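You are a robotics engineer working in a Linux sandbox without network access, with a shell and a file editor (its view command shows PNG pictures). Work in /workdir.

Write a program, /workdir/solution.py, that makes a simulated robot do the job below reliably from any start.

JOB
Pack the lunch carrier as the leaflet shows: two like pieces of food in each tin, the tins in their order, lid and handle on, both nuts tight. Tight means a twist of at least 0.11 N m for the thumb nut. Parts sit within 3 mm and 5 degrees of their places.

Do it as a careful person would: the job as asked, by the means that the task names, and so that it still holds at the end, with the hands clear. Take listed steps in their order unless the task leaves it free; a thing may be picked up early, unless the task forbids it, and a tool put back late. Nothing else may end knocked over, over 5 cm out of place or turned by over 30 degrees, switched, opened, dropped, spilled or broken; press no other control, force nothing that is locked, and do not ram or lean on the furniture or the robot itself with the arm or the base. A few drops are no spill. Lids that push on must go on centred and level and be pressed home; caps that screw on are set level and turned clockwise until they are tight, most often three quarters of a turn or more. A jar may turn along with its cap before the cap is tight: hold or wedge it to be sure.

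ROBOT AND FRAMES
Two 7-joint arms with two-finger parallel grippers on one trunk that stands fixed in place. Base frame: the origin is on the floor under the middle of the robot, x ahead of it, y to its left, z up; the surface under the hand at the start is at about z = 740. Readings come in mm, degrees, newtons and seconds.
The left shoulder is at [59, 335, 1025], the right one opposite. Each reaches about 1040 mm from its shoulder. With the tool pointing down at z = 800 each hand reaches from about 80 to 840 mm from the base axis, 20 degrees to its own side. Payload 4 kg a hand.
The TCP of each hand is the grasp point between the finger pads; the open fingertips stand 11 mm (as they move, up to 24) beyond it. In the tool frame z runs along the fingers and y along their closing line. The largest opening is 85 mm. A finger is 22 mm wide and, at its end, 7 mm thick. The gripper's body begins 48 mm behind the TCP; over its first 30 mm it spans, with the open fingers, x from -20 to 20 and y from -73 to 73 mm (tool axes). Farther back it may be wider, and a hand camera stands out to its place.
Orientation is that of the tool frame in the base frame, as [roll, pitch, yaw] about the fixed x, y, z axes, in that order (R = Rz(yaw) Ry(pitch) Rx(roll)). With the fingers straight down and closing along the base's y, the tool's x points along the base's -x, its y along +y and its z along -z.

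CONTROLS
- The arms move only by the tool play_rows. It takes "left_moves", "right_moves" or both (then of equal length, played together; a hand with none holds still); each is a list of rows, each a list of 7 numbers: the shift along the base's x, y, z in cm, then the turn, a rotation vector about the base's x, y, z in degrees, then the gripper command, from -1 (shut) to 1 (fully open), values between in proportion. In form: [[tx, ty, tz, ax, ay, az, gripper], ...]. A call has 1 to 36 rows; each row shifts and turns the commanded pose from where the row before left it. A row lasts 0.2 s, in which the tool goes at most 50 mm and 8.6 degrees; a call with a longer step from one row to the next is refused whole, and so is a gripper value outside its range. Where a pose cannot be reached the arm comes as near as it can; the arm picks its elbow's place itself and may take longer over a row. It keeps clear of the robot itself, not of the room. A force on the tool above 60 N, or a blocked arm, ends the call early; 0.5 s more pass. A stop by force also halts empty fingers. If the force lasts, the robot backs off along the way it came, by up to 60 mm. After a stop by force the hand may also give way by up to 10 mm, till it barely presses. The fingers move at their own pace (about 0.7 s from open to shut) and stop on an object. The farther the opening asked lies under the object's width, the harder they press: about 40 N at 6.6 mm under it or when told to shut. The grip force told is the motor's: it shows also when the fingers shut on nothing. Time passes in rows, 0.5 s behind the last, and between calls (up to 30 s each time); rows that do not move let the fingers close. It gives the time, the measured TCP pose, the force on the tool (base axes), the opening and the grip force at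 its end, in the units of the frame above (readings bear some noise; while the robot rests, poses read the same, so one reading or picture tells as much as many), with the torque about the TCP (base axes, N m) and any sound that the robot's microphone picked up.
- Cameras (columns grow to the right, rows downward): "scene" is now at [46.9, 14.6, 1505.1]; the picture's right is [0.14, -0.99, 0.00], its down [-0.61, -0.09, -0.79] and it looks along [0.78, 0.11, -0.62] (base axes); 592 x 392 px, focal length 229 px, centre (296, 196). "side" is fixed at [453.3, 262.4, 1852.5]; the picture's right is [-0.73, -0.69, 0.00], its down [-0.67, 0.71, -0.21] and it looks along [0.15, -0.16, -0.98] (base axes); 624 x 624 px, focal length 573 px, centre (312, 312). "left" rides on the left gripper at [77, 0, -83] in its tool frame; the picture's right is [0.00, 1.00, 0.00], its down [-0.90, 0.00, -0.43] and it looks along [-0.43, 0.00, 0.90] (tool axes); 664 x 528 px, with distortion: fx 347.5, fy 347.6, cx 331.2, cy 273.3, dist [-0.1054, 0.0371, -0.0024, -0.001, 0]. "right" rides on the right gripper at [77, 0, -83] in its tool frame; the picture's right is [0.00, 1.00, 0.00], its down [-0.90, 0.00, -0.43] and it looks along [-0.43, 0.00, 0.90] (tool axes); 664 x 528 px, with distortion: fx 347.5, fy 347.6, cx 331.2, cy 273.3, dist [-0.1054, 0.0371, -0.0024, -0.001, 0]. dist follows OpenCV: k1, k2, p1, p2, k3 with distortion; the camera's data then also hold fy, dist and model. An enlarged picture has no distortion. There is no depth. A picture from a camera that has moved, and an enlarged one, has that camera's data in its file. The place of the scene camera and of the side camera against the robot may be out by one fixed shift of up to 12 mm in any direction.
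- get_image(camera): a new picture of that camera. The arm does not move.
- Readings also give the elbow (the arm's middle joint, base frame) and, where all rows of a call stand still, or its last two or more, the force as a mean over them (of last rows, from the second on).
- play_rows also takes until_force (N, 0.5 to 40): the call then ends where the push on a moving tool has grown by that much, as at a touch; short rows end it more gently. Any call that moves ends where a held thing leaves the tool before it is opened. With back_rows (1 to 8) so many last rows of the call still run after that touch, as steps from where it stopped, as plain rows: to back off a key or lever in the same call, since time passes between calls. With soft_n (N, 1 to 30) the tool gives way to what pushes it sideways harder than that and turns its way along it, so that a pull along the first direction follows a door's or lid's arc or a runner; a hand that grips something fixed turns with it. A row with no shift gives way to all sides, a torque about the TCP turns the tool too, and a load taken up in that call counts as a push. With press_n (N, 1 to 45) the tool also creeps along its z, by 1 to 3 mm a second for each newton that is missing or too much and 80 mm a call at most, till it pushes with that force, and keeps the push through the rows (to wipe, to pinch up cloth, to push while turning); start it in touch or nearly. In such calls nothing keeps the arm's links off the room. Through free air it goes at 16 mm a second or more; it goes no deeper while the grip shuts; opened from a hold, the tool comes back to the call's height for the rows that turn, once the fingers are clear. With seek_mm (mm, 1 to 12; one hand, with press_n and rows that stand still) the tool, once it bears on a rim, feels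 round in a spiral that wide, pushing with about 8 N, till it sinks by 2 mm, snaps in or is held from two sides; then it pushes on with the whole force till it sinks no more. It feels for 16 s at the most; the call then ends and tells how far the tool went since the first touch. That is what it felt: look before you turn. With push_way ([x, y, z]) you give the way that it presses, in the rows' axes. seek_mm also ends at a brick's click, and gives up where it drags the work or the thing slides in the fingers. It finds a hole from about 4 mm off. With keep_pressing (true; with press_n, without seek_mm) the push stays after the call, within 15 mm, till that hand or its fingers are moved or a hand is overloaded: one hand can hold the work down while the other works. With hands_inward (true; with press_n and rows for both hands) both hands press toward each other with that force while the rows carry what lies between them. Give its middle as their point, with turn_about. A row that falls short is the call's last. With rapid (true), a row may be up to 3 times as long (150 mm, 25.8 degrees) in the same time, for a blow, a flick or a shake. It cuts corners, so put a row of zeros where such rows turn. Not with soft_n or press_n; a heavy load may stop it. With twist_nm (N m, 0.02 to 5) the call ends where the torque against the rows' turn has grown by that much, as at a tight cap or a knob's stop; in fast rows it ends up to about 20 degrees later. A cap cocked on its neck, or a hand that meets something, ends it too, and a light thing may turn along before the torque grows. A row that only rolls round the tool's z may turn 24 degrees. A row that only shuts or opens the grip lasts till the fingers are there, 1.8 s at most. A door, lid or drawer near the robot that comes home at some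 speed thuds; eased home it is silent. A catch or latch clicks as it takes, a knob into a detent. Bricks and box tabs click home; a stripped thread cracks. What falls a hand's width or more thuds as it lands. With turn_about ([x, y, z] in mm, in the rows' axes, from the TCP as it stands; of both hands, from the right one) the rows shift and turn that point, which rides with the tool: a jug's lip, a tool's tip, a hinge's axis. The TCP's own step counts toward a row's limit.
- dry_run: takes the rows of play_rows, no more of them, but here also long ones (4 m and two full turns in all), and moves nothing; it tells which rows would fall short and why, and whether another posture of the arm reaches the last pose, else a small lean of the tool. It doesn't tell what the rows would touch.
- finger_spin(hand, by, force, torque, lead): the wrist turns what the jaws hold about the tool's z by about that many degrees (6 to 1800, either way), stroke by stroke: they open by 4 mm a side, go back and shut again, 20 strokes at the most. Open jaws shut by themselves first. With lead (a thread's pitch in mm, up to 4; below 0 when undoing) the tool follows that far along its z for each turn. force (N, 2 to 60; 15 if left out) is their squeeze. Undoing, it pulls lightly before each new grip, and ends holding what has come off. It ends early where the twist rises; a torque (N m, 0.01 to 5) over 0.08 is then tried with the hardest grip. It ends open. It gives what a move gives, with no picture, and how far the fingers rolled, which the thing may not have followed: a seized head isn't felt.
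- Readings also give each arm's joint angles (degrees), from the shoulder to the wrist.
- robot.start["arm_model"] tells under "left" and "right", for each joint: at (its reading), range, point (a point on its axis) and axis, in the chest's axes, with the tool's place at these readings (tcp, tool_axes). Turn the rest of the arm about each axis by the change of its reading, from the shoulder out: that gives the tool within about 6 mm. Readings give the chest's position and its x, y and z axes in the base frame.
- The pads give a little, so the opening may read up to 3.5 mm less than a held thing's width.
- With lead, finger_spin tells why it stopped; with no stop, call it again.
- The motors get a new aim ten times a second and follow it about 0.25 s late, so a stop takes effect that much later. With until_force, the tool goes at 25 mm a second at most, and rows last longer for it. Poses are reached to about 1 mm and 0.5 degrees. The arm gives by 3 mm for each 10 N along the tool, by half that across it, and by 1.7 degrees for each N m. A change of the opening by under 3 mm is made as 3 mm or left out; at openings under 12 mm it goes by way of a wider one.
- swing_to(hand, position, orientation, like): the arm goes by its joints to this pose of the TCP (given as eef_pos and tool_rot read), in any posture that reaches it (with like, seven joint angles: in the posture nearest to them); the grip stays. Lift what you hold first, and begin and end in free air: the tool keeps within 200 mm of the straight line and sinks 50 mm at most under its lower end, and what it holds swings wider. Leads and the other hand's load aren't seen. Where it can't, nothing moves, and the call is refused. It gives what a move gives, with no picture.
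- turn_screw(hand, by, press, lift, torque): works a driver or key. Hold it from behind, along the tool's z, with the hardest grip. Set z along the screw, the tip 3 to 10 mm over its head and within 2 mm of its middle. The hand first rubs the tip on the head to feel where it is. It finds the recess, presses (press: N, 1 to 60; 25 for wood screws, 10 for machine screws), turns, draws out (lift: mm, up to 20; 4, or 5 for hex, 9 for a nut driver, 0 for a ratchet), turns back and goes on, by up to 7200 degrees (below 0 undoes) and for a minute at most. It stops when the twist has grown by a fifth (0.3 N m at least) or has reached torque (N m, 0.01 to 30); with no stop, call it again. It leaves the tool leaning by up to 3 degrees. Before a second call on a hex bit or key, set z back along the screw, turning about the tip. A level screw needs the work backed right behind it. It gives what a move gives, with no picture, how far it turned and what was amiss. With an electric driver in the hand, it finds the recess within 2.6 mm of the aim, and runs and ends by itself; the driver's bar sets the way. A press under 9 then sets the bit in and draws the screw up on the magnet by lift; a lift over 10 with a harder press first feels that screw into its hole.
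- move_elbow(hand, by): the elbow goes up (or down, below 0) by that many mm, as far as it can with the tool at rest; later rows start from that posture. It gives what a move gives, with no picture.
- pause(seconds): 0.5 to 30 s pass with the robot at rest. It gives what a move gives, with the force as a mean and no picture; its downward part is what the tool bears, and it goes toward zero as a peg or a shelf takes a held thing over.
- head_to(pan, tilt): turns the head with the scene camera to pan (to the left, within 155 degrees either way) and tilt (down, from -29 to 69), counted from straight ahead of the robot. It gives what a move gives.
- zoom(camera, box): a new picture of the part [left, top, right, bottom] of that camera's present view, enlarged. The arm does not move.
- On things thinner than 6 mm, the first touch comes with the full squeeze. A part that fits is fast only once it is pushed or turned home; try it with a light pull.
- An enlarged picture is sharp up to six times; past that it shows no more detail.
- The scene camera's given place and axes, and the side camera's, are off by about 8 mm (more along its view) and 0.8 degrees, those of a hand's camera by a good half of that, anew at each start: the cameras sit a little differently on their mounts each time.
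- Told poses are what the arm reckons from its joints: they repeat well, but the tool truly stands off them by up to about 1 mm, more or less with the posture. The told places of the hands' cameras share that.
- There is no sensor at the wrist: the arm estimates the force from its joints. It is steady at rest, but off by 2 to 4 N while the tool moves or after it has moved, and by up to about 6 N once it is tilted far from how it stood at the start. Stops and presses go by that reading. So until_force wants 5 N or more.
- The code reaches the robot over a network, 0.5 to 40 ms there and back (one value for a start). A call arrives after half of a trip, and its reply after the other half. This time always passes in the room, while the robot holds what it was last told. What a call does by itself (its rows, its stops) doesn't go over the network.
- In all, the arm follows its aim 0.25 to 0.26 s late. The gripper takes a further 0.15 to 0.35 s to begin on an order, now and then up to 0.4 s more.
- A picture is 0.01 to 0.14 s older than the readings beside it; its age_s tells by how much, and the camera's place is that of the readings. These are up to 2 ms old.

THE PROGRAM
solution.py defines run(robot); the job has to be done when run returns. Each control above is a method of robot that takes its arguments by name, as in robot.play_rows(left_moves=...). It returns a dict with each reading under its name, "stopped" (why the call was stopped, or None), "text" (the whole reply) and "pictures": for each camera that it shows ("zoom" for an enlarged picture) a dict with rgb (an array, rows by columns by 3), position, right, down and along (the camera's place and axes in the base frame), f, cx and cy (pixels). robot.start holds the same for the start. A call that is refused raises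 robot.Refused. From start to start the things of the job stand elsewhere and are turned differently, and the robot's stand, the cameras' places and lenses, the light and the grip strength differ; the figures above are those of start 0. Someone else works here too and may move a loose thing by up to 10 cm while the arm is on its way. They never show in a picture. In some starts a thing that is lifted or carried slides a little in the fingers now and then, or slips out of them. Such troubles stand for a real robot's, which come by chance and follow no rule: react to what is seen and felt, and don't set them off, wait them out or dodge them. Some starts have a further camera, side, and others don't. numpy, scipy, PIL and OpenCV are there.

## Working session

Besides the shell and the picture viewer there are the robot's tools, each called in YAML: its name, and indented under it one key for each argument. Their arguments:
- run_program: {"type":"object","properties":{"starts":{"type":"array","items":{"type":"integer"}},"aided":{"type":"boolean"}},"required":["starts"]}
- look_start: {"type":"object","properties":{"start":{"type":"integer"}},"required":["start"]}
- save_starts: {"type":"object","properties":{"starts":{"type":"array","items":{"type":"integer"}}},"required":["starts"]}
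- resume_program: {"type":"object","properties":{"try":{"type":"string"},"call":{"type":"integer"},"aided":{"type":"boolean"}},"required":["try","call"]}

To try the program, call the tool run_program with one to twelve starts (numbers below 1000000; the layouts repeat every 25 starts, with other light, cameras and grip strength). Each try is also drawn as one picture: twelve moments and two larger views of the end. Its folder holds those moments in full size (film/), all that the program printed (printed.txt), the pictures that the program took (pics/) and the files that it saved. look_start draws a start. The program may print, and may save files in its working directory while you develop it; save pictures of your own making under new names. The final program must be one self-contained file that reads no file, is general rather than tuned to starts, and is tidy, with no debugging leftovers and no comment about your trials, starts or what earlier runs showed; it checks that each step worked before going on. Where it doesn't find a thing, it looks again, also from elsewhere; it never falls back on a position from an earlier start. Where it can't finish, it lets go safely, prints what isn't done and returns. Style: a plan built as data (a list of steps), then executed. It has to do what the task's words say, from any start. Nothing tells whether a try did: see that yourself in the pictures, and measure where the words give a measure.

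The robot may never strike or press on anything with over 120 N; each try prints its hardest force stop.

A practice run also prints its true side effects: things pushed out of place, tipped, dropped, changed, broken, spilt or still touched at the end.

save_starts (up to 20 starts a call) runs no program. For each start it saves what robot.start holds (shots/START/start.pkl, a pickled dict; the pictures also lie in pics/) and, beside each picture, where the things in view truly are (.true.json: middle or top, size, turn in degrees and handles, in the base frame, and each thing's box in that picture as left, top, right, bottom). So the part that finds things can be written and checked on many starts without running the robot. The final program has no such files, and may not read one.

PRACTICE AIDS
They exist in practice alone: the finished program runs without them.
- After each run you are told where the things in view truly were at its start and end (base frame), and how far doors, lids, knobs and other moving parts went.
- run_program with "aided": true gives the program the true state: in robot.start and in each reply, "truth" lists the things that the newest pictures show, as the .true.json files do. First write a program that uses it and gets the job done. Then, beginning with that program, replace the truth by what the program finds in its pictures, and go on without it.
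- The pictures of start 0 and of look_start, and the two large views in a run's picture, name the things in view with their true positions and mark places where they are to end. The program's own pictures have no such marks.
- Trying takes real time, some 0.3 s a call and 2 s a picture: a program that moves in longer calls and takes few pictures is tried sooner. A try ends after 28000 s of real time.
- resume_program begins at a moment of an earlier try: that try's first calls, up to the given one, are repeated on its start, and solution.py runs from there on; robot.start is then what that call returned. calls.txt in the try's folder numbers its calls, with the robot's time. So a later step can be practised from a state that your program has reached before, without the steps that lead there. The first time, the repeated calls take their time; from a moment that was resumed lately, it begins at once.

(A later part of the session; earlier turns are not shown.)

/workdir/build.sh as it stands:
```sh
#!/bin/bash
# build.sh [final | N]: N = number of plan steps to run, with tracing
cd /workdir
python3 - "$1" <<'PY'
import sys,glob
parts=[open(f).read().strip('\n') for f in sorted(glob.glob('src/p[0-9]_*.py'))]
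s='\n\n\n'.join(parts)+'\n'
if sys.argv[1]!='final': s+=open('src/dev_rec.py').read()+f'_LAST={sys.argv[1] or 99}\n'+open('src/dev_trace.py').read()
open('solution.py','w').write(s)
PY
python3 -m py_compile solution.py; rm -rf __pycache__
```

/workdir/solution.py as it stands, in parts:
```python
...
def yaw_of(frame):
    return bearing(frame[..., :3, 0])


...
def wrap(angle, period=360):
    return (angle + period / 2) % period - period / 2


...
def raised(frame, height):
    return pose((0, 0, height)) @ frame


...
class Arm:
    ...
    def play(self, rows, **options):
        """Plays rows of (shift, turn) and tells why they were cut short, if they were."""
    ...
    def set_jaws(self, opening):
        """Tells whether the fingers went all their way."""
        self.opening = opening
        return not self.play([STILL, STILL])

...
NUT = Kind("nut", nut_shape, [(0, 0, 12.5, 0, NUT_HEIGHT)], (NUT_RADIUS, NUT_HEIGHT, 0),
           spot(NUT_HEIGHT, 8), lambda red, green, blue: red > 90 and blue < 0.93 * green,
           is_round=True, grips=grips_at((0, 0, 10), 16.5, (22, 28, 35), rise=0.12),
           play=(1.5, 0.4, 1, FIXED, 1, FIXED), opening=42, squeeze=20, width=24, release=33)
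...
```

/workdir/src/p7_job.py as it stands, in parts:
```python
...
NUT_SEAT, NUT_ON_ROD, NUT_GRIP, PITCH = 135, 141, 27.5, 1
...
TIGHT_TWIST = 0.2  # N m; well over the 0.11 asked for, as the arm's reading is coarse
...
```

```bash
cd /workdir && cat src/p5_parts.py src/p6_plan.py
```

```text
# ---------------------------------------------------------------------------------- parts

FIXED = 1e-3
SURE = 0.55
WORKSPACE = (400, 1000, -470, 800)


@dataclass(frozen=True, eq=False)
class Kind:
    """How a sort of part looks and how it is taken."""
    name: str
    shape: Callable
    solids: list                  # upright cylinders: x, y, radius, bottom, top
    ring: tuple                   # a circle to find it by: radius, height, distance from the middle
    probe: np.ndarray = None      # points whose colour tells it from other things
    looks_right: Callable = None  # of that colour's red, green and blue
    is_round: bool = False
    grips: np.ndarray = None      # tool poses in the part's frame
    play: tuple = None            # how far it may lie off that grip, along and about its axes
    opening: float = 0            # of the jaws on the way in
    squeeze: float = 0            # the opening asked for to hold it
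    width: float = 0              # the opening that is read when it is held
    release: float = 0            # the opening that lets it go

    @property
    def symmetries(self):
        return spin(np.arange(0, 360, 15 if self.is_round else 180))

    @property
    def height(self):
        return max(top for *_, top in self.solids)

    @property
    def radius(self):
        return max(np.hypot(x, y) + radius for x, y, radius, *_ in self.solids)

    @property
    def standing(self):
        """How far a pose of it on a floor may be out; a small thing does not show its height."""
        return 5, 5, 1 if self.height > 28 else FIXED, FIXED, FIXED, FIXED if self.is_round else 5

    def slips(self, tool, grip):
        """The poses in which it may lie if it has slid or swung between the pads."""
        x, _, z, _, pitch, _ = self.play
        along = np.arange(-4, 5) * x
        swings = grid(z=np.arange(-4, 8) * z, pitch=np.arange(-6, 7) * pitch)
        swings = (pose((0, 0, 12)) @ swings @ pose((0, 0, -12)))[:, None]
        if self is TIN:  # sliding along its round wall turns it
            return (tool @ swings @ inv(grip) @ spin(along)).reshape(-1, 4, 4)
        return (tool @ grid(along) @ swings @ inv(grip)).reshape(-1, 4, 4)


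def grips_at(point, depth, tilts, yaws=(0,), rolls=(0,), rise=0):
    """Tool poses with this point `depth` beyond the TCP; `rise` is mm for each degree of tilt."""
    return np.array([raised(pointing(point, yaw, tilt), rise * abs(tilt))
                     @ pose(turn=(roll, 0, 0)) @ pose((0, 0, -depth))
                     for yaw, tilt, roll in product(yaws, tilts, rolls)])


def spot(height, radius):
    return arc((0, 0, height), radius, 16)[:, :3]


def food(name, profile, squeeze, looks_right):
    return Kind(name, food_shape(profile), [(0, 0, 21.5, 0, 16), (0, 0, 14, 0, profile[-1][1])],
                (21, 9, 0), spot(16, 10), looks_right, is_round=True,
                grips=grips_at((0, 0, 3), 22, (0, 6, 12), rise=0.12),
                play=(FIXED, FIXED, 1, FIXED, FIXED, FIXED),
                opening=56, squeeze=squeeze, width=41.5, release=50)


def is_leaf_green(red, green, blue):
    return green > 0.98 * red and red < 190 and blue < 0.9 * green


TIN_EARS = [(x * side, 0, 10, EAR_UNDERSIDE, 32) for x in (65, 75) for side in SIDES]
HANDLE_FEET = [(x * side, 0, 15, 0, HANDLE_FOOT) for x in (45, 60, 73) for side in SIDES]
FRAME_RODS = [(ROD_X * side, 0, *size) for side in SIDES
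              for size in ((14, 0, FRAME_TOP), (3, 0, ROD_TOP))]

FRAME = Kind("frame", frame_shape, [(0, 0, 63, 0, FRAME_TOP), *FRAME_RODS], (62.5, 6, 0),
             spot(FRAME_TOP, 40), lambda red, green, blue: blue > 0.55 * red)
TIN = Kind("tin", tin_shape, [(0, 0, TIN_RADIUS, 0, TIN_HEIGHT), *TIN_EARS], (57.1, 39, 0),
           grips=np.vstack([grips_at((0, 58.6 * side, 26), 10, (0, 8, 16, 24, -8, -16), (0, 180))
                            for side in SIDES]),
           play=(2, 1, 2, 2, 3, 2), opening=30, squeeze=0, width=4, release=20)
LID = Kind("lid", lid_shape, [(0, 0, 60, 0, LID_FACE), (0, 0, 11.2, LID_FACE, 29)],
           (60, LID_FACE, 0), spot(29, 5), lambda red, green, blue: red < 150, is_round=True,
           grips=grips_at((0, 0, 21), 17, (0, 10, 20, 28, 35), rise=0.06),
           play=(2, 0.4, 2, 0.5, 3, FIXED), opening=50, squeeze=0, width=22.3, release=45)
HANDLE = Kind("handle", handle_shape, HANDLE_GRIP + HANDLE_FEET, (12.55, HANDLE_FOOT, ROD_X),
              grips=grips_at((0, 0, BAR_HEIGHT), 8, (0, 8, 16, 24, -8, -16), (0,),
                             (0, 8, 16, 24, -8, -16, -24)),
              play=(3, 1, 2, 2, 3, 1.5), opening=50, squeeze=0, width=18.7, release=45)
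NUT = Kind("nut", nut_shape, [(0, 0, 12.5, 0, NUT_HEIGHT)], (NUT_RADIUS, NUT_HEIGHT, 0),
           spot(NUT_HEIGHT, 8), lambda red, green, blue: red > 90 and blue < 0.93 * green,
           is_round=True, grips=grips_at((0, 0, 10), 16.5, (22, 28, 35), rise=0.12),
           play=(1.5, 0.4, 1, FIXED, 1, FIXED), opening=42, squeeze=20, width=24, release=33)
VINE_LEAF = food("vine leaf", [(19, 2), (21.1, 8), (21.1, 13), (19.8, 16.5), (12, 21)], 38.3,
                 is_leaf_green)
KIBBEH = food("kibbeh", [(19, 1), (21.1, 6), (20.6, 12), (17, 19.5), (7, 26)], 41,
              lambda red, green, blue: green < 0.66 * red)
BISCUIT = food("biscuit", [(19, 1), (20.9, 4.5), (20.2, 11), (16, 18), (6, 22)], 40.7,
               lambda red, green, blue: green > 0.78 * red and not is_leaf_green(red, green, blue))
FOODS = (VINE_LEAF, KIBBEH, BISCUIT)
TIN_COLOURS = ("red", "yellow", "green")  # by the share of green in their enamel


def looks_like(kind, views, frame):
    return kind.probe is None or kind.looks_right(*colour_at(views, frame, kind.probe))


def locate(kind, views, region, height, count):
    """The agreement and pose of each thing of this kind that stands at this height."""
    radius, level, offset = kind.ring
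    sightings = []
    for middle in find_rings(views, region, height + level, radius, count):
        near = [view for view in views
                if view.shows(view.project(middle + spot(0, radius))).mean() > 0.3]
        if not near or any(apart(pose(middle), other) < offset + 5 for _, other in sightings):
            continue
        guess = pose(middle - (0, 0, level))
        if not kind.is_round:
            turns = guess @ spin(np.arange(0, 360 if offset else 180, 2)) @ pose((-offset, 0, 0))
            merits = [agreement(kind.shape, near, some, 1.5)
                      for some in np.split(turns, len(turns) // 15)]
            guess = turns[np.argmax(np.concatenate(merits))]
        frame, quality = fit(kind.shape, near, guess, kind.standing)
        if quality > SURE and looks_like(kind, near, frame):
            sightings.append((quality, frame))
    return sightings


def enamel_green(views, frame):
    """The share of green against red in a tin's outer wall."""
    colours = []
    for view in views:
        eye, wall = view.eye(frame), arc((0, 0, 22), 60, 60)
        sight = (eye - wall[:, :3]) / norm(eye - wall[:, :3], axis=1, keepdims=True)
        facing = np.sum(sight * wall[:, 6:9], axis=1) > 0.25
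        if facing.any():
            colours += list(view.colours(carried(frame, wall[facing, :3])))
    red, green, _ = np.median(colours, axis=0) + 1 if colours else (np.nan,) * 3
    return green / red


def platter_outline(views):
    """Points round the rim of the largest blue thing on the table, or None."""
    points = ground_plan(WORKSPACE, TABLE + PLATTER_RIM - 2, 3)
    votes = 0
    for view in views:
        pixels = view.project(points)
        red, _, blue = np.moveaxis(sample(view.rgb, pixels).astype(int), -1, 0)
        votes = votes + view.shows(pixels) * np.where(blue > 1.1 * red + 5, 1, -1)
    count, labels, sizes, _ = cv2.connectedComponentsWithStats(np.uint8(votes > 0))
    if count < 2:
        return None
    blue = points[labels == 1 + np.argmax(sizes[1:, cv2.CC_STAT_AREA])]
    corners = cv2.boxPoints(cv2.minAreaRect(np.float32(blue[:, :2])))
    rim = np.vstack([np.linspace(a, b, 30) for a, b in zip(corners, np.roll(corners, 1, 0))])
    return np.c_[rim, np.full(len(rim), TABLE + PLATTER_RIM)]


def is_within(outline, points):
    """Whether the points lie inside the outline's convex hull in the ground plan."""
    return Delaunay(outline[:, :2]).find_simplex(points[..., :2]) >= 0


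@dataclass(eq=False)
class Thing:
    name: str
    kind: Kind
    frame: np.ndarray = None
    is_lost: bool = False

    def balls(self):
        """Its upper outlines and thin rods as balls (x, y, z, radius)."""
        balls = []
        for x, y, radius, bottom, top in self.kind.solids:
            if radius < 4:
                balls += [(x, y, z, radius) for z in np.arange(top - 2, bottom, -7)]
            else:
                outline = arc((x, y, top), radius, int(0.6 * radius) + 4)
                balls += [(*point, 0) for point in outline[:, :3]]
        balls = np.array(balls)
        return np.c_[carried(self.frame, balls[:, :3]), balls[:, 3]]

    def hulls(self):
        return [carried(self.frame, np.vstack([spot(z, radius * 1.03) + (x, y, 0) for z in levels]))
                for x, y, radius, *levels in self.kind.solids]

    def covers(self, frame):
        """Whether it stands where this pose is."""
        x, y, z = place_of(inv(self.frame) @ frame)
        return -30 < z < 3 and any(np.hypot(x - cx, y - cy) < radius
                                   for cx, cy, radius, *_ in self.kind.solids)


class Bench:
    """What is known of the things on the table and of what is packed."""

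    def __init__(self):
        self.carrier = Thing("frame", FRAME)
        self.parts = [*[Thing(f"{colour} tin", TIN) for colour in TIN_COLOURS],
                      *[Thing(kind.name, kind) for kind in (LID, HANDLE, NUT, NUT, *FOODS, *FOODS)]]
        self.seats = {}  # for each packed part, its pose on the carrier
        self.platter = None

    @property
    def loose(self):
        return [thing for thing in self.parts if thing not in self.seats]

    def packed(self, *kinds):
        return [thing for thing in self.seats if thing.kind in kinds]

    def others(self, but=()):
        return [thing for thing in (self.carrier, *self.parts)
                if thing not in but and thing.frame is not None and not thing.is_lost]

    def obstacles(self, but=()):
        return np.vstack([np.c_[self.platter, np.zeros(len(self.platter))],
                          *[thing.balls() for thing in self.others(but)]])

    def top(self):
        """The height of the carrier with all that is packed."""
        return max(thing.frame[2, 3] + thing.kind.height for thing in (self.carrier, *self.seats))

    def is_on_table(self, points):
        """Whether the points lie among the things, which all stand on the table."""
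        return is_within(self.obstacles(), points)

    def floor_under(self, frame):
        """The height at which a loose thing rests here."""
        tins = self.packed(TIN)
        if tins and not self.packed(LID) and apart(frame, tins[-1].frame) < TIN_RADIUS - 15:
            return tins[-1].frame[2, 3] + TIN_FLOOR
        return TABLE + PLATTER_FLOOR * is_within(self.platter, place_of(frame))

    def note(self, thing, frame):
        """Notes where a thing is; the carrier's ends keep their names and its contents follow."""
        if thing is self.carrier and thing.frame is not None:
            frame = frame @ spin(180 * (abs(wrap(yaw_of(frame) - yaw_of(thing.frame))) > 90))
            for part, seat in self.seats.items():
                part.frame = frame @ seat
        thing.frame, thing.is_lost = frame, False

    def search(self, things, views, region, count):
        """The poses of what looks like these like things and is not known as something else."""
        kind = self.carrier_kind() if things == [self.carrier] else things[0].kind
        known = [thing for thing in self.others(things) if kind.name != "carrier"
                 or thing not in self.seats]
        floors = {TABLE}
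        if kind in (NUT, *FOODS):
            floors |= {TABLE + PLATTER_FLOOR, self.floor_under(self.carrier.frame)}
        sightings = [(quality, frame) for floor in floors
                     for quality, frame in locate(kind, views, region, floor, count)
                     if (len(floors) == 1 or self.floor_under(frame) == floor)
                     and not any(thing.covers(frame) for thing in known)]
        return [frame for _, frame in sorted(sightings, key=lambda sighting: -sighting[0])]

    def take_stock(self, views):
        """Finds all that stands loose in pictures of the whole table; tells what it misses."""
        self.platter = platter_outline(views)
        if self.platter is None:
            return ["platter"]
        missing = []
        standing = self.loose + [self.carrier] * (not self.seats)
        for kind, count in ((FRAME, 5), (TIN, 6), (LID, 6), (HANDLE, 30), (NUT, 14),
                            *[(food, 12) for food in FOODS]):
            things = [thing for thing in standing if thing.kind is kind]
            frames = self.search(things, views, WORKSPACE, count)[:len(things)] if things else []
            if kind is TIN:
                greens = [enamel_green(views, frame) for frame in frames]
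                frames = [frames[k] for k in np.argsort(greens) if np.isfinite(greens[k])]
            if len(frames) == len(things):
                for thing, frame in zip(things, frames):
                    self.note(thing, frame)
            elif kind is FRAME:
                return [kind.name]
            else:
                missing.append(kind.name)
        return missing

    def confirm(self, thing, views):
        """Measures a thing where it should be; tells whether it is there."""
        kind = self.carrier_kind() if thing is self.carrier else thing.kind
        frame, quality = settle(kind.shape, views, thing.frame, kind.standing)
        if quality > SURE and looks_like(kind, views, frame):
            self.note(thing, frame)
            return True
        return False

    def follow(self, thing, views, span=140):
        """Finds a thing where it should be or where it has been moved; tells whether it could."""
        if not thing.is_lost and self.confirm(thing, views):
            return True
        x, y, _ = place_of(thing.frame)
        region = np.clip((x - span, x + span), *WORKSPACE[:2]), np.clip((y - span, y + span), *WORKSPACE[2:])
        frames = self.search([thing], views, np.concatenate(region), 12 + span // 30)
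        if frames:
            self.note(thing, frames[0])
        return bool(frames)

    def carrier_kind(self):
        """How the carrier looks from above with what is packed so far."""
        layers = self.packed(TIN, LID)
        if not layers:
            return FRAME
        shown = layers[-1:] + self.packed(HANDLE)
        levels = [self.seats[thing][2, 3] for thing in shown]
        stack = [(0, 0, TIN_RADIUS, 0, levels[0] + shown[0].kind.ring[1])]
        tall = [(x, y, radius, self.seats[thing][2, 3] + bottom, self.seats[thing][2, 3] + top)
                for thing in self.packed(HANDLE) for x, y, radius, bottom, top in HANDLE_GRIP]
        nuts = [(*self.seats[nut][:2, 3], 12.5, stack[0][4], self.seats[nut][2, 3] + NUT_HEIGHT)
                for nut in self.packed(NUT)]

        def shape(eye):
            top, *handle = (lifted(thing.kind.shape, eye, z) for thing, z in zip(shown, levels))
            rods = unhidden(self.rods_shape(eye), eye, stack)
            return unhidden(np.vstack([unhidden(np.vstack([top, rods]), eye, tall), *handle]),
                            eye, nuts)

        radius, level, _ = shown[0].kind.ring
        return Kind("carrier", shape, FRAME.solids, (radius, levels[0] + level, 0))

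    def rods_shape(self, eye, sides=SIDES):
        """The rods above all that is threaded on them."""
        levels = [self.seats[thing][2, 3] + (32 if thing.kind is TIN else HANDLE_FOOT)
                  for thing in self.packed(TIN, HANDLE)]
        return np.vstack([rod_shape(eye, side, max([60, *levels]) + 2) for side in sides])


# ---------------------------------------------------------------------------------- planning

TIN_LEANS = grid(roll=(0, -5, 5, -10, 10, -14, 14))
FOOD_LEANS = np.array([raised(pose(turn=turn), -0.35 * norm(turn)) for turn in
                       [(0, 0, 0), *spot(0, 5)[::2], *spot(0, 10)]])
CARRIER_PLAN = np.array([(0, 0, 63), (ROD_X, 0, 14), (-ROD_X, 0, 14)])


def leaning(tools, leans, depth):
    """Each tool pose with each lean about the point that lies `depth` beyond its TCP."""
    pivot = pose((0, 0, depth))
    return (tools[:, None] @ pivot @ leans @ inv(pivot)).reshape(-1, 4, 4)


def strain(arm, tools, gap, obstacles, rise):
    """How awkward it is to come down to each tool pose, straight over the last `rise` mm.

    It is infinite where the arm does not reach or the hand would touch something.
    """
    over = arm.overreach(raised(tools, rise))
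    twist = np.abs(arm.twist(tools) - 180)
    able = (over < 0) & (twist < TWIST_SPAN)
    room = np.zeros(len(tools))
    if able.any():
        near = obstacles[norm(obstacles[:, :2] - place_of(tools)[:, :2].mean(0), axis=1) < 330]
        near = np.vstack([near, (0, 0, 0, 0)])
        room[able] = np.min([clearance(arm.within_reach(raised(tools[able], height)), gap, near)
                             for height in (0, 60, 120)], axis=0)
    backward = np.maximum(-tools[:, 2, 0], 0)
    cost = (0.1 * np.maximum(over + 30, 0) + 0.1 * np.maximum(twist - 100, 0) + 0.005 * twist
            + 0.8 * np.maximum(12 - room, 0) + 0.2 * tilt_of(tools) + 20 * backward)
    return np.where(able & (room > 1), cost, np.inf)


def way_in(arm, bench, thing, grip):
    """The cost and tool pose of the best way to take a thing with this grip."""
    kind, but, penalty = thing.kind, [thing], 0
    tools = levelled(thing.frame) @ kind.symmetries @ grip
    if kind is TIN:
        tools = leaning(tools, TIN_LEANS, 10)
        lift = place_of(tools @ inv(grip))[:, 2] - thing.frame[2, 3]
        penalty = np.where(lift > -0.1, 0.8 * lift, np.inf)
    elif kind in FOODS and bench.floor_under(thing.frame) > TABLE + PLATTER_FLOOR:
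        along_divider = spin(yaw_of(bench.carrier.frame) + np.array([90, 270]))
        tools, but = pose(place_of(thing.frame)) @ along_divider @ grip, [thing, *bench.seats]
    costs = penalty + strain(arm, tools, kind.opening, bench.obstacles(but), 45)
    return costs.min(), tools[np.argmin(costs)]


def way_down(arm, bench, thing, grip, goal):
    """The cost and tool pose of the best way to set a thing that is held so at its goal."""
    kind, but, rise = thing.kind, [thing], 40
    if kind in FOODS:
        tools = leaning(goal @ spin([90, 270]) @ grip, FOOD_LEANS, 20)
        but = [thing, *bench.seats]
    else:
        tools = goal @ kind.symmetries @ grip
    if kind is TIN:
        rise = TABLE + ROD_TOP - goal[2, 3]
    costs = strain(arm, tools, kind.release, bench.obstacles(but), rise)
    return costs.min(), tools[np.argmin(costs)]


def choose_grasp(arms, bench, thing, goal):
    """The cost, arm, grip and tool pose that suit both taking the thing and setting it down."""
    options = []
    for arm, grip in product(arms, thing.kind.grips):
        cost, tool = way_in(arm, bench, thing, grip)
        if np.isfinite(cost):
            cost += way_down(arm, bench, thing, grip, goal)[0] + 2 * arm.is_parked
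        options.append((cost, arm, grip, tool))
    return min(options, key=lambda option: option[0])


def slide_path(start, end, count):
    """Level poses from one carrier pose to another, or to each of many, the short way round."""
    share = np.linspace(0, 1, count).reshape(-1, *[1] * (end.ndim - 2))
    turn = wrap(yaw_of(end) - yaw_of(start), 180)
    places = place_of(start) + share[..., None] * (place_of(end) - place_of(start)) * (1, 1, 0)
    return pose(places) @ spin(yaw_of(start) + share * turn)


def carrier_room(frames, points):
    """For each carrier pose, its distance from the nearest of these points in the ground plan."""
    middles = carried(frames, CARRIER_PLAN * (1, 1, 0))[..., :2]
    return np.min(cKDTree(points[:, :2]).query(middles)[0] - CARRIER_PLAN[:, 2], axis=-1)


def is_in_the_way(nuts, start, spots):
    """Whether each nut would be swept by the carrier's slide or crowded by it afterward."""
    path = slide_path(start, spots, 12)
    return np.array([(carrier_room(path, place_of(nut)[None]).min(axis=0) < 32)
                     | (carrier_room(spots, place_of(nut)[None]) < 60) for nut in nuts])


def work_spot(bench, turner, helper):
    """Where the carrier is best packed: both arms reach it, and `turner` can turn both nuts."""
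    here = levelled(bench.carrier.frame)
    places = ground_plan((450, 800, -100, 480), here[2, 3], 12).reshape(-1, 3)
    across = bearing(places - turner.shoulder) + 90
    spots = np.vstack([here[None], *[pose(places) @ spin(across + more) for more in (-8, 0, 8)]])
    nuts = [thing for thing in bench.loose if thing.kind is NUT]
    fixed = bench.obstacles(but=[bench.carrier, *bench.seats, *nuts])
    path = slide_path(here, spots, 12)
    room = carrier_room(path, fixed)
    over = np.max([turner.overreach(pointing(place_of(spots @ pose((ROD_X * side, 0, 215))), 0))
                   for side in SIDES], axis=0)
    skew = np.abs(wrap(yaw_of(spots) - bearing(place_of(spots) - turner.shoulder) - 90, 180))
    stretch = norm((place_of(spots) - helper.shoulder)[:, :2], axis=1)
    on_table = bench.is_on_table(carried(spots, spot(0, 63))).all(axis=1)
    cost = (0.03 * apart(spots, here) + 0.3 * skew + 0.3 * np.maximum(over + 25, 0)
            + 0.25 * np.maximum(stretch - 690, 0) + 0.5 * np.maximum(50 - room[-1], 0)
            + 0.7 * np.maximum(25 - room.min(axis=0), 0) + 5 * (np.arange(len(spots)) > 0)
            + 3 * is_in_the_way([nut.frame for nut in nuts], here, spots).sum(axis=0))
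    able = (over < 0) & (skew < 18) & on_table & (room.min(axis=0) >= min(8, room[0, 0] - 1))
    if not able.any():
        raise Trouble("there is no free place for the carrier within reach")
    return spots[np.argmin(np.where(able, cost, np.inf))]


def free_places(bench, thing):
    """The poses at which a thing can stand on the table with room for a hand."""
    places = pose(ground_plan(WORKSPACE, TABLE, 15).reshape(-1, 3))
    room = cKDTree(bench.obstacles(but=[thing])[:, :2]).query(place_of(places)[:, :2])[0]
    places = places[(room > max(65, thing.kind.radius + 15))
                    & bench.is_on_table(carried(places, spot(0, 15))).all(axis=1)
                    & ~is_within(bench.platter, place_of(places))]
    if not len(places):
        raise Trouble(f"there is no free place for the {thing.name}")
    return places


def place_aside(bench, nut, spot_for_carrier, turner):
    """A free place for a nut that is in the carrier's way."""
    places = free_places(bench, nut)
    over = turner.overreach(pointing(place_of(raised(places, 80)), 0))
    cost = (apart(places, nut.frame) + 3 * np.maximum(over + 20, 0)
            + 3 * np.maximum(170 - apart(places, spot_for_carrier), 0)
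            + 1000 * is_in_the_way(places, bench.carrier.frame, spot_for_carrier))
    return places[np.argmin(cost)]


def slide_tools(arm, bench, tool, target):
    """The tool poses that draw the carrier toward its target, as far as the arm can go."""
    path = slide_path(bench.carrier.frame, target, 25)
    tools = path @ inv(path[0]) @ tool
    others = bench.obstacles(but=[bench.carrier, *bench.seats])
    able = ((arm.overreach(raised(tools, 45)) < 0) & (np.abs(arm.twist(tools) - 180) < TWIST_SPAN)
            & (clearance(tools, TIN.release, others) > 5))
    return tools[:np.argmin(np.append(able, False))]


def choose_slide(arms, bench, tin, target):
    """The cost, arm, grip and tool pose for drawing the carrier along by a tin's wall."""
    options = []
    for arm, grip in product(arms, TIN.grips):
        tool = levelled(tin.frame) @ grip
        count = len(slide_tools(arm, bench, tool, target))
        cost = strain(arm, tool[None], TIN.opening, bench.obstacles(but=[tin]), 45)[0]
        cost += 1.6 * (25 - count) + 2 * arm.is_parked
        options.append((cost if count > 1 else np.inf, arm, grip, tool))
    return min(options, key=lambda option: option[0])


def overlook(arm, tool, point, height):
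    """The hand turned as `tool`, at this height, with the point well in its camera's view."""
    sight, offset = tool[:3, :3] @ (-0.3, 0, 1), tool[:3, :3] @ place_of(NOMINAL_MOUNT)
    eye = point + sight * (height + offset[2] - point[2]) / sight[2]
    return arm.within_reach(pose(eye - offset - place_of(tool)) @ tool)


def vantage(arm, view, tool, needed, wanted, enough):
    """A pose level with `tool` from which a share of these points shows past what `view` covers."""
    tools = arm.within_reach(grid(*[np.arange(-135, 136, 15)] * 2) @ tool)
    merit = -0.0012 * apart(tools, tool)
    for points, weight in ((needed, 1), (wanted, 0.5)):
        margins = np.vstack([points + shift for shift in spot(0, 8)[::4]])
        shown = view.shows(view.project(carried(view.tool @ inv(tools), margins)))
        merit += weight * np.minimum(shown.mean(axis=1), enough)
    return tools[np.argmax(merit)]
```

```bash
cd /workdir && cat src/p7_job.py; cat src/dev_rec.py src/dev_trace.py
```

```text
# ---------------------------------------------------------------------------------- the job

PARKING = {"left": pointing((430, 480, 1020), 180), "right": pointing((450, -380, 1020), 180)}
SURVEY_STOPS = {"left": (570, 350, 130), "right": (-290, -60)}
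SURVEY_STANCES = ((510, 1060, 35), (590, 1020, 20), (440, 1040, 40))  # x, z and tilt
LOOKOUTS = ((0, 70), (0, -70), (80, 0), (-80, 0))
HOVER = 7
NUDGES = ((0, 0), (0, 0), (1.3, 0), (-1.3, 0), (0, 1.3), (0, -1.3))
NUT_SEAT, NUT_ON_ROD, NUT_GRIP, PITCH = 135, 141, 27.5, 1
HALF_STROKE = 40
TIGHT_TWIST = 0.2  # N m; well over the 0.11 asked for, as the arm's reading is coarse


class Packer:
    """The robot at its bench; its steps can be begun again after any trouble."""

    def __init__(self, robot):
        link = Link(robot)
        self.arms = self.turner, self.helper = Arm(link, "left"), Arm(link, "right")
        self.bench = Bench()

    # Moving and looking

    def use(self, arm):
        """Sends the other arm out of this one's way."""
        for other in self.arms:
            if other is not arm:
                self.park(other)
        arm.is_parked = False

    def park(self, arm):
        if not arm.is_parked:
            arm.travel(PARKING[arm.side])
            arm.is_parked = True

    def reset(self, arm):
        """Parks an empty hand with its arm in an easy posture."""
        arm.move(*arm.ladder(arm.tool, TRAVEL_HEIGHT + 30))
        arm.swing(PARKING[arm.side])
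        arm.is_parked = True

    def scan(self, arm, x, z, tilt):
        """Views of this arm's side of the table; they also calibrate its camera."""
        self.use(arm)
        snapshots = []
        arm.opening = FULL_OPENING
        for y in SURVEY_STOPS[arm.side]:
            arm.move(pointing((x, y, z), 180, tilt))
            snapshots.append(arm.snap())
            arm.set_jaws(FULL_OPENING - arm.opening)
            snapshots.append(arm.snap())
        arm.calibrate(snapshots)
        return [arm.view(snapshot) for snapshot in snapshots]

    def overview(self, stance):
        for arm in self.arms:
            self.reset(arm)
        return [view for arm in self.arms[::-1] for view in self.scan(arm, *stance)]

    def survey(self):
        """Finds everything on the table, from other stances if the first does not do."""
        for stance in SURVEY_STANCES:
            missing = self.bench.take_stock(self.overview(stance))
            if not missing:
                return
        raise Trouble(f"not seen: {', '.join(missing)}")

    def look(self, arm):
        """A view past the fingers and their load, which also tells how the load lies in them."""
        view, thing = arm.view(), arm.load
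        if thing is None:
            return view
        kind = thing.kind
        frame, quality = fit(kind.shape, [view], view.tool @ inv(arm.anchor), kind.play)
        slipped = best_of(kind.shape, [view], kind.slips(view.tool, arm.anchor), 0.7)
        slipped, merit = fit(kind.shape, [view], slipped, kind.play, FINE)
        if merit > quality + 0.03:
            frame, quality, arm.anchor = slipped, merit, inv(slipped) @ view.tool
        if quality < 0.42:
            thing.frame, thing.is_lost, arm.load = levelled(frame, TABLE), True, None
            raise Trouble(f"the {thing.name} is not in the hand")
        thing.frame, arm.grip = frame, inv(frame) @ view.tool
        return view.cover(thing.hulls())

    def seek(self, arm, thing):
        """Looks for a thing round about its last place, and then over the whole table."""
        self.use(arm)
        views = []
        for x, y in LOOKOUTS:
            point = place_of(thing.frame) + (x, y, 0)
            tool = pointing(point, bearing(point - arm.shoulder) + 180, 15)
            arm.travel(overlook(arm, arm.tool if arm.load else tool, point, TRAVEL_HEIGHT + 20))
            views.append(self.look(arm))
            if len(views) > 1 and self.bench.follow(thing, views, 220):
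                return
        if arm.load or not self.bench.follow(thing, self.overview(SURVEY_STANCES[0]), 1000):
            raise Trouble(f"the {thing.name} is not to be seen")

    def find(self, arm, thing, view):
        """Measures a thing and its neighbours; tells whether it was where it was expected."""
        bench, expected = self.bench, thing.frame
        if not bench.follow(thing, [view]):
            self.seek(arm, thing)
            return False
        for other in bench.loose:
            rim = carried(other.frame, spot(other.kind.ring[1], other.kind.radius + 5))
            if (other not in (thing, arm.load) and apart(other.frame, thing.frame) < 260
                    and view.shows(view.project(rim)).all()):
                bench.follow(other, [view])
        turn = 0 if thing.kind.is_round else wrap(yaw_of(thing.frame) - yaw_of(expected))
        return apart(thing.frame, expected) < 10 and abs(turn) < 8

    # Taking

    def approach(self, thing, choose):
        """Brings a hand just over a thing; `choose` gives the cost, arm, grip and tool pose.

        Returns the arm and the tool pose in which it is to shut.
        """
        bench = self.bench
        body = bench.carrier if thing in bench.seats else thing
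        for _ in range(4):
            cost, arm, grip, tool = choose()
            if not np.isfinite(cost):
                raise Trouble(f"no hand can take the {thing.name}")
            self.use(arm)
            arm.rise()
            arm.opening = thing.kind.opening
            arm.travel(overlook(arm, tool, place_of(thing.frame), TRAVEL_HEIGHT))
            planned, far = levelled(thing.frame), arm.view()
            if not self.find(arm, body, far):
                continue
            if thing.kind.is_round:
                planned = pose(place_of(planned)) @ spin(yaw_of(tool @ inv(grip)))
                thing.frame = pose(place_of(thing.frame)) @ spin(yaw_of(planned))
            hold = inv(planned) @ tool
            arm.travel(raised(thing.frame @ hold, 45))
            near = arm.view()
            if bench.confirm(body, [near]) and bench.confirm(body, [far, near]):
                return arm, thing.frame @ hold
        raise Trouble(f"the {thing.name} does not stay in one place")

    def grasp(self, arm, thing, tool):
        """Goes down to the tool pose, shuts the fingers and checks what lies between them."""
        kind = thing.kind
        if kind in FOODS:
            if not arm.feel(raised(tool, 4), raised(tool, -14), force=5, step=2.5):
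                raise Trouble(f"there is no floor under the {thing.name}")
            lift = arm.tool[2, 3] + 2.7 - tool[2, 3]
            if lift > 4:
                raise Trouble(f"the fingers met something by the {thing.name}")
            arm.move(raised(tool, lift))
            thing.frame = raised(thing.frame, lift)
        elif arm.feel(tool, force=7):
            raise Trouble(f"the fingers met something by the {thing.name}")
        for tighter in (0, 0.3, 0.6):
            is_shut = arm.set_jaws(max(kind.squeeze - tighter, 0))
            if is_shut and arm.reading("finger_force") > 0.6 and abs(arm.gap - kind.width) < 3.5:
                return
            arm.set_jaws(kind.opening)
        raise Trouble(f"the fingers did not close on the {thing.name}")

    def take(self, thing, goal):
        """Picks a thing up in a way that suits its goal, and returns the arm."""
        if thing.is_lost:
            self.seek(min(self.arms, key=lambda arm: apart(pose(arm.shoulder), thing.frame)), thing)
        arm, tool = self.approach(thing, lambda: choose_grasp(self.arms, self.bench, thing, goal))
        self.grasp(arm, thing, tool)
        grip = inv(thing.frame) @ arm.tool
        if thing.kind.is_round:
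            grip = pose((0, -grip[1, 3], 0)) @ grip
        arm.load, arm.grip, arm.anchor = thing, grip, grip
        arm.move(raised(arm.tool, 25), step=9)
        return arm

    # Putting

    def let_go(self, arm):
        thing = arm.load
        thing.frame, arm.load = arm.tool @ inv(arm.grip), None
        arm.set_jaws(thing.kind.release)

    def carrying_height(self, arm):
        """The tool's height at which its load passes over everything."""
        return self.bench.top() + 18 + arm.grip[2, 3]

    def set_down(self, arm, goal):
        """Stands the load at a free place."""
        thing = arm.load
        self.look(arm)
        cost, tool = way_down(arm, self.bench, thing, arm.grip, goal)
        if not np.isfinite(cost):
            raise Trouble(f"the {thing.name} cannot be set down")
        rest = tool @ inv(arm.grip)
        arm.travel(raised(tool, 20), self.carrying_height(arm))
        self.look(arm)
        arm.feel(raised(rest @ arm.grip, 0.5 if thing.kind in FOODS else -2), force=6, step=3)
        self.let_go(arm)
        thing.frame = levelled(thing.frame, goal[2, 3])

    def guide(self, kind, seat):
        """The edges of the carrier that a part of this kind has to be fitted to."""
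        if kind is NUT:
            return lambda eye: self.bench.rods_shape(eye, [np.sign(seat[0, 3])])
        return self.bench.rods_shape if kind in (TIN, HANDLE) else self.bench.carrier_kind().shape

    def bring(self, arm, seat):
        """Carries the load to the carrier; returns its seated pose on that and a view of it."""
        bench, thing, carrier = self.bench, arm.load, self.bench.carrier
        view = self.look(arm)
        for _ in range(3):
            goal = carrier.frame @ seat
            cost, tool = way_down(arm, bench, thing, arm.grip, goal)
            if not np.isfinite(cost):
                raise Trouble(f"the {thing.name} cannot be brought to its place")
            rest = inv(carrier.frame) @ tool @ inv(arm.grip)
            above = raised(tool, self.carrying_height(arm) - tool[2, 3])
            eye = place_of(inv(carrier.frame) @ above @ arm.mount)
            edges = [carried(carrier.frame, shape(eye)[:, :3])
                     for shape in (self.guide(thing.kind, seat), bench.carrier_kind().shape)]
            enough = 0.5 if thing.kind in FOODS else 1
            arm.travel(vantage(arm, view, above, *edges, enough), above[2, 3])
            view = self.look(arm)
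            if self.find(arm, carrier, view):
                return rest, view
        raise Trouble("the carrier does not stay in one place")

    def aim(self, arm, rest, entry, far):
        """Holds the load just over where it enters and measures it against the carrier."""
        bench, kind, carrier = self.bench, arm.load.kind, self.bench.carrier
        hover = raised(carrier.frame @ rest @ arm.grip, entry + HOVER)
        arm.travel(hover, max(arm.tool[2, 3], hover[2, 3]))
        views = [far, self.look(arm)]
        if not bench.confirm(carrier, views):
            raise Trouble("the carrier has been moved")
        spread = (1, 1, FIXED, FIXED, FIXED, FIXED if kind is NUT else 1)
        bench.note(carrier, fit(self.guide(kind, rest), views, carrier.frame, spread, FINE)[0])

    def lower(self, arm, goal, entry):
        """Feels the load down from over its entry; tells whether it has reached its goal."""
        thing, tool = arm.load, goal @ arm.grip
        if thing.kind in FOODS:
            arm.feel(raised(tool, entry), raised(tool, 1), force=6)
            return arm.tool[2, 3] < tool[2, 3] + 4
        force = 6 if thing.kind is TIN else 9
        arm.feel(raised(tool, entry + 3), raised(tool, max(entry - 10, -2)), force=force, step=2)
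        self.look(arm)
        height = thing.frame[2, 3] - goal[2, 3]
        if height < entry - 3 and tilt_of(thing.frame) < 3 and entry > 10:
            arm.feel(raised(arm.tool, -height - 2), force=force + 2, step=5)
            self.look(arm)
            height = thing.frame[2, 3] - goal[2, 3]
        return height < 3 and tilt_of(thing.frame) < 4

    def inspect(self, arm, thing, seat):
        """Looks whether a part that has been let go sits at its seat, and notes it as packed."""
        bench, kind = self.bench, thing.kind
        arm.move(raised(arm.tool, 45))
        views, height = [arm.view()], bench.top() + 75
        arm.travel(overlook(arm, arm.tool, place_of(thing.frame), height), height)
        views.append(arm.view())
        guess = levelled(thing.frame, (bench.carrier.frame @ seat)[2, 3])
        frame, quality = settle(kind.shape, views, guess, kind.standing)
        if kind not in FOODS:
            frame, quality = fit(kind.shape, views, frame, (2, 2, 2, 2, 2, kind.standing[5]))
        bench.seats[thing] = seat
        is_seen = bench.confirm(bench.carrier, views) and quality > 0.45
        error = inv(thing.frame) @ frame
        if not (is_seen and norm(place_of(error)) < 2.5 and tilt_of(error) < 2.5):
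            del bench.seats[thing]
            thing.frame, thing.is_lost = frame, not is_seen
            raise Trouble(f"the {thing.name} does not sit right")

    # Steps

    def pack(self, name, seat):
        """Brings a loose part of this name to its seat on the carrier."""
        bench = self.bench
        arm = next((arm for arm in self.arms if arm.load), None)
        if arm is None:
            goal = bench.carrier.frame @ seat
            thing = min((thing for thing in bench.loose if thing.name == name),
                        key=lambda thing: (not thing.is_lost, apart(thing.frame, goal)))
            arm = self.take(thing, goal)
        thing = arm.load
        entry = {TIN: ROD_TOP - EAR_UNDERSIDE - seat[2, 3], HANDLE: ROD_TOP - seat[2, 3],
                 NUT: ROD_TOP - seat[2, 3], LID: LID_SPIGOT}.get(thing.kind, TIN_HEIGHT - TIN_FLOOR)
        rest, far = self.bring(arm, seat)
        for x, y in NUDGES:
            self.aim(arm, rest, entry, far)
            nudge = pose(arm.tool[:3, :3] @ (x, y, 0) * (1, 1, 0))
            if self.lower(arm, nudge @ bench.carrier.frame @ rest, entry):
                self.let_go(arm)
                self.inspect(arm, thing, seat)
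                return
        raise Trouble(f"the {thing.name} does not go in")

    def draw_near(self):
        """Slides the carrier by its tin to where both hands can work on it."""
        bench, carrier = self.bench, self.bench.carrier
        target = work_spot(bench, self.turner, self.helper)
        for nut in [thing for thing in bench.loose if thing.kind is NUT]:
            holder = next((arm for arm in self.arms if arm.load is nut), None)
            if holder or nut.is_lost or is_in_the_way([nut.frame], carrier.frame, target)[0]:
                goal = place_aside(bench, nut, target, self.turner)
                self.set_down(holder or self.take(nut, goal), goal)
        for _ in range(3):
            skew = wrap(yaw_of(target) - yaw_of(carrier.frame), 180)
            if apart(carrier.frame, target) < 12 and abs(skew) < 8:
                return
            self.slide(target)
        raise Trouble("the carrier does not come along")

    def slide(self, target):
        bench, carrier, tin = self.bench, self.bench.carrier, self.bench.packed(TIN)[-1]
        arm, tool = self.approach(tin, lambda: choose_slide(self.arms, bench, tin, target))
        self.grasp(arm, tin, tool)
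        arm.feel(tool, *slide_tools(arm, bench, tool, target), force=15, step=8)
        bench.note(carrier, levelled(arm.tool @ inv(tool) @ carrier.frame, carrier.frame[2, 3]))
        arm.set_jaws(TIN.release)
        arm.travel(overlook(arm, arm.tool, place_of(carrier.frame), TRAVEL_HEIGHT))
        self.find(arm, carrier, arm.view())

    # Nuts

    def stroke(self, nut):
        """The first and last tool pose of a clockwise stroke that keeps clear of the handle."""
        arm = self.turner
        outward = bearing(place_of(nut.frame) - place_of(self.bench.carrier.frame))
        angles = outward + np.arange(HALF_STROKE, -HALF_STROKE - 1, -2)
        tools = pointing(place_of(nut.frame) + (0, 0, NUT_GRIP), angles)
        able = (np.abs(arm.twist(tools) - 180) < TWIST_SPAN + 8) & (arm.overreach(tools) < 0)
        if able.sum() < 15:
            raise Trouble("the nut is out of reach")
        return tools[able][[0, -1]]

    def gauge(self, nut, height=0):
        """Looks from both ends of the stroke; returns how far the nut stands over its seat."""
        arm, bench, carrier = self.turner, self.bench, self.bench.carrier
        shape, views = bench.carrier_kind().shape, []
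        for end in (1, 0):
            tool = raised(self.stroke(nut)[end], height)
            if not arm.is_at(tool):
                arm.move(tool, turn=20)
            views.append(arm.view())
            top, quality = fit(nut_shape, views, nut.frame, (2, 2, 1, FIXED, FIXED, FIXED))
            guess = pose((place_of(top) - place_of(nut.frame)) * (1, 1, 0)) @ carrier.frame
            turns = turned(guess, np.outer(np.arange(-30, 5), (0, 0, 1)), place_of(top))
            frame, merit = fit(shape, views, best_of(shape, views, turns, 0.8),
                               (1, 1, 1, FIXED, FIXED, 2))
            if min(quality, merit) < 0.4:
                raise Trouble("the nut is not where it was")
            bench.seats[nut] = inv(frame) @ top
            bench.note(carrier, frame)
        return nut.frame[2, 3] - TABLE - NUT_SEAT

    def reach_for(self, nut):
        """Puts the open fingers round a nut; returns how far that stands over its seat."""
        arm, carrier = self.turner, self.bench.carrier
        self.use(arm)
        arm.rise()
        arm.opening = NUT.release
        middle = place_of(raised(carrier.frame, NUT_SEAT))
        arm.travel(overlook(arm, self.stroke(nut)[1], middle, TRAVEL_HEIGHT + 20))
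        self.find(arm, carrier, arm.view())
        arm.travel(raised(self.stroke(nut)[1], 30))
        gap = self.gauge(nut, 30)
        if arm.feel(self.stroke(nut)[0], force=7):
            raise Trouble("the fingers met something by the nut")
        return gap

    def turn(self, nut, is_near, balks):
        """One stroke. `balks` counts how often in a row the twist has ended the turning."""
        arm, (first, last) = self.turner, self.stroke(nut)
        if norm(place_of(first) - place_of(arm.tool)) > 0.8:
            arm.move(first)
        arm.set_jaws(NUT.squeeze)
        if abs(arm.gap - NUT.width) > 2.5:
            raise Trouble("the fingers did not close on the nut")
        left = wrap(yaw_of(arm.tool) - yaw_of(last))
        while left > 8 and balks < 3:
            rows = arm.rows([raised(last, -PITCH * left / 360)], 1, 5 if is_near else 14)
            has_balked = arm.play(rows, twist_nm=TIGHT_TWIST * (1 if is_near else 2))
            done, left = left - wrap(yaw_of(arm.tool) - yaw_of(last)), wrap(yaw_of(arm.tool) - yaw_of(last))
            balks = (balks if done < 25 else 0) + bool(has_balked)
            if not has_balked:
                break
        arm.set_jaws(NUT.release)
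        return balks

    def screw(self, side, until_gap=-np.inf):
        """Turns a nut down to this gap, or else until it is tight."""
        bench = self.bench
        nut = next(nut for nut in bench.packed(NUT) if bench.seats[nut][0, 3] * side > 0)
        gap, balks, travel = self.reach_for(nut), 0, 0
        for _ in range(45):
            if gap < until_gap:
                return
            yaw = yaw_of(bench.carrier.frame)
            balks = self.turn(nut, gap < 1.8 or balks > 0, balks)
            gap = self.gauge(nut)
            travel += gap < 0.8
            if balks >= 3 or wrap(yaw - yaw_of(bench.carrier.frame)) > 5 or travel > 9:
                if gap > 2:
                    raise Trouble("the nut is stuck above its seat")
                return
        raise Trouble("the nut does not come tight")

    # Clearing up

    def finish(self):
        for arm in self.arms:
            self.park(arm)

    def recover(self):
        """Brings the hands up and finds out what they still hold."""
        for arm in self.arms:
            if arm.load:
                arm.move(*arm.ladder(arm.tool, self.carrying_height(arm)))
                with suppress(Trouble):
                    self.look(arm)
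            if not (arm.load or arm.is_parked):
                if arm.reading("finger_force") > 1:
                    arm.set_jaws(arm.gap + 10)
                self.reset(arm)

    def retire(self):
        """Puts down what is held and takes the hands away."""
        self.recover()
        for arm in self.arms:
            if arm.load:
                places = free_places(self.bench, arm.load)
                self.set_down(arm, places[np.argmin(apart(places, pose(arm.shoulder)))])
        self.finish()


@dataclass(frozen=True)
class Step:
    title: str
    action: Callable
    arguments: tuple = ()


def packing(name, x=0, y=0, z=0):
    return Step(f"pack the {name}", Packer.pack, (name, pose((x, y, z))))


def filling(food, tier):
    height = FRAME_TOP + TIN_HEIGHT * tier + TIN_FLOOR
    return [packing(food, y=29 * side, z=height) for side in SIDES]


PLAN = [
    Step("find the parts", Packer.survey),
    packing("green tin", z=FRAME_TOP),
    Step("draw the carrier near", Packer.draw_near),
    *filling("vine leaf", 0),
    packing("red tin", z=FRAME_TOP + TIN_HEIGHT),
    *filling("kibbeh", 1),
    packing("yellow tin", z=FRAME_TOP + 2 * TIN_HEIGHT),
    *filling("biscuit", 2),
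    packing("lid", z=121),
    packing("handle", z=131),
    packing("nut", x=ROD_X, z=NUT_ON_ROD),
    Step("run the first nut down", Packer.screw, (1, 1.2)),
    packing("nut", x=-ROD_X, z=NUT_ON_ROD),
    Step("tighten the second nut", Packer.screw, (-1,)),
    Step("tighten the first nut", Packer.screw, (1,)),
    Step("try the second nut again", Packer.screw, (-1,)),
    Step("take the hands away", Packer.finish),
]
ATTEMPTS = 5


def run(robot):
    packer = Packer(robot)
    for number, step in enumerate(PLAN):
        for attempt in range(ATTEMPTS):
            try:
                if attempt:
                    packer.recover()
                step.action(packer, *step.arguments)
                break
            except Trouble as trouble:
                print(f"{step.title}: {trouble}")
        else:
            with suppress(Trouble):
                packer.retire()
            print("Not done: " + "; ".join(step.title for step in PLAN[number:]))
            return
    print("The lunch carrier is packed.")


# ---- development harness
import pickle as _pickle, builtins as _b, time as _time, traceback as _tb
np.set_printoptions(precision=1, suppress=True, linewidth=220)
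_LOG = open('log.txt', 'w')
def _log(*a): _b.print(*a, file=_LOG, flush=True)
class _Rec:
    def __init__(s, robot):
        s.r = robot; s.start = robot.start; s.Refused = robot.Refused; s.n = 0; s.f = open('replies.pkl', 'wb'); s.truth = {}; s.t = 0; s.keep('start', {}, robot.start)
    def keep(s, name, k, o):
        d = dict(o); d['pictures'] = {c: {a: b for a, b in p.items() if a != 'rgb'} for c, p in (o.get('pictures') or {}).items()}
        _pickle.dump((s.n, name, k, d), s.f); s.f.flush(); s.t = o.get('time_s', s.t)
        new = {}
        for t in o.get('truth') or []: new.setdefault(t['name'], []).append(t)
        s.truth = new if o.get('pictures') else s.truth
    def __getattr__(s, name):
        def f(**k):
            s.n += 1
            try: o = getattr(s.r, name)(**k)
            except s.Refused as e: _log(f'  #{s.n} {name} REFUSED {e}'); raise
            s.keep(name, k, o)
            if name != 'get_image' and 'left_eef_pos' in o:
                h = k.get('hand') or ('left' if 'left_moves' in k else 'right')
                extra = [l for l in o['text'].split('\n') if not l.startswith(('left', 'right', 'time_s', 'chest', 'head'))]
                opt = {a: b for a, b in k.items() if not a.endswith('moves') and name == 'play_rows'}
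                _log(f"  #{s.n} {h[0]} {o['time_s']} n{len(k.get(h + '_moves', []))}", *[np.array(o[h + '_' + a]) for a in ('eef_pos', 'tool_rot', 'force')], 'Tz', o[h + '_torque'][2], 'g', o[h + '_finger_gap'], o[h + '_finger_force'], 'j7', o[h + '_joint angles'][6], opt or '', extra or '')
            return o
        return f
_fit=fit; _run=run; _R=[None]; _P=[None]
_NAMES={'tin_shape':' tin','frame_shape':'frame','lid_shape':'lid','handle_shape':'handle','nut_shape':'nut','shape':'frame','rods_shape':'frame'}
import sys as _sys
def _s(T): return f'{np.round(place_of(T),1)} y{yaw_of(T):.1f} t{tilt_of(T):.1f}'
def fit(shape,views,guess,spread,*a):
    f,q=_fit(shape,views,guess,spread,*a); who=_sys._getframe(1).f_code.co_name
    k=1
    while who in('confirm','settle'): k+=1; who=_sys._getframe(k).f_code.co_name
    if who not in('locate','calibrate'):
        nm=_NAMES.get(shape.__name__); d=inv(guess)@f
        ts=[t for n,l in _R[0].truth.items() for t in l if (nm in n if nm else any(w in n for w in('vine','kibbeh','biscuit')))]
        tr=''
        if ts:
            h=lambda t:(t['foot_top_z'][1]-t['foot_top_z'][0])/2
            t=min(ts,key=lambda t:norm(np.array(t['centre'])-carried(f,np.array([[0,0,h(t)]]))[0]))
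            e=carried(f,np.array([[0,0,h(t) if t['tilt']<3 else {' tin':20,'handle':31,'lid':14.5,'nut':8}.get(nm,11)]]))[0]-t['centre']
            tr=f"| err {e} yaw {wrap(yaw_of(f)-t['yaw'],180):.1f} ttilt {t['tilt']}"
        _log(f'     {who} {shape.__name__[:6]} v{len(views)} q{q:.2f} {_s(f)} d{place_of(d)}{turn_of(d)}',tr)
    return f,q
def print(*a): _b.print(*a); _log('!!',*a)
def _step(step):
    def act(p,*a):
        _P[0]=p; _log(f'== {step.title} #{_R[0].n} t{_R[0].t} cpu{_time.process_time():.0f}'); return step.action(p,*a)
    return Step(step.title,act,step.arguments)
PLAN=[_step(s) for s in PLAN][:_LAST]
def run(robot):
    _R[0]=robot if isinstance(robot,_Rec) else _Rec(robot)
    try: _run(_R[0])
    except Exception: _log(_tb.format_exc()); _b.print(_tb.format_exc()[-600:])
    _log(f'== end #{_R[0].n} t{_R[0].t} cpu{_time.process_time():.0f}')
```

```bash
cd /workdir && python3 - <<'E'
s=open('src/p7_job.py').read()
old=s[s.index("        left = wrap(yaw_of(arm.tool) - yaw_of(last))\n        while left > 8"):s.index("        arm.set_jaws(NUT.release)\n        return balks")]
new='''        while balks < 3 and (left := wrap(yaw_of(arm.tool) - yaw_of(last))) > 8:
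            yaw = yaw_of(arm.tool)
            rows = arm.rows([raised(last, -PITCH * left / 360)], 1, 5 if is_near else 14)
            has_balked = arm.play(rows, twist_nm=TIGHT_TWIST * (1 if is_near else 2))
            balks = (balks if wrap(yaw - yaw_of(arm.tool)) < 25 else 0) + bool(has_balked)
            if not has_balked:
                break
'''
s=s.replace(old,new)
open('src/p7_job.py','w').write(s)
E
./build.sh; python3 --version; python3 -m pyflakes solution.py 2>&1 | head; ls runs | tail -5
```

```text
Python 3.13.15
python3.13: No module named pyflakes
021_start3
022_start0
022_start12
022_start19
022_start3
```

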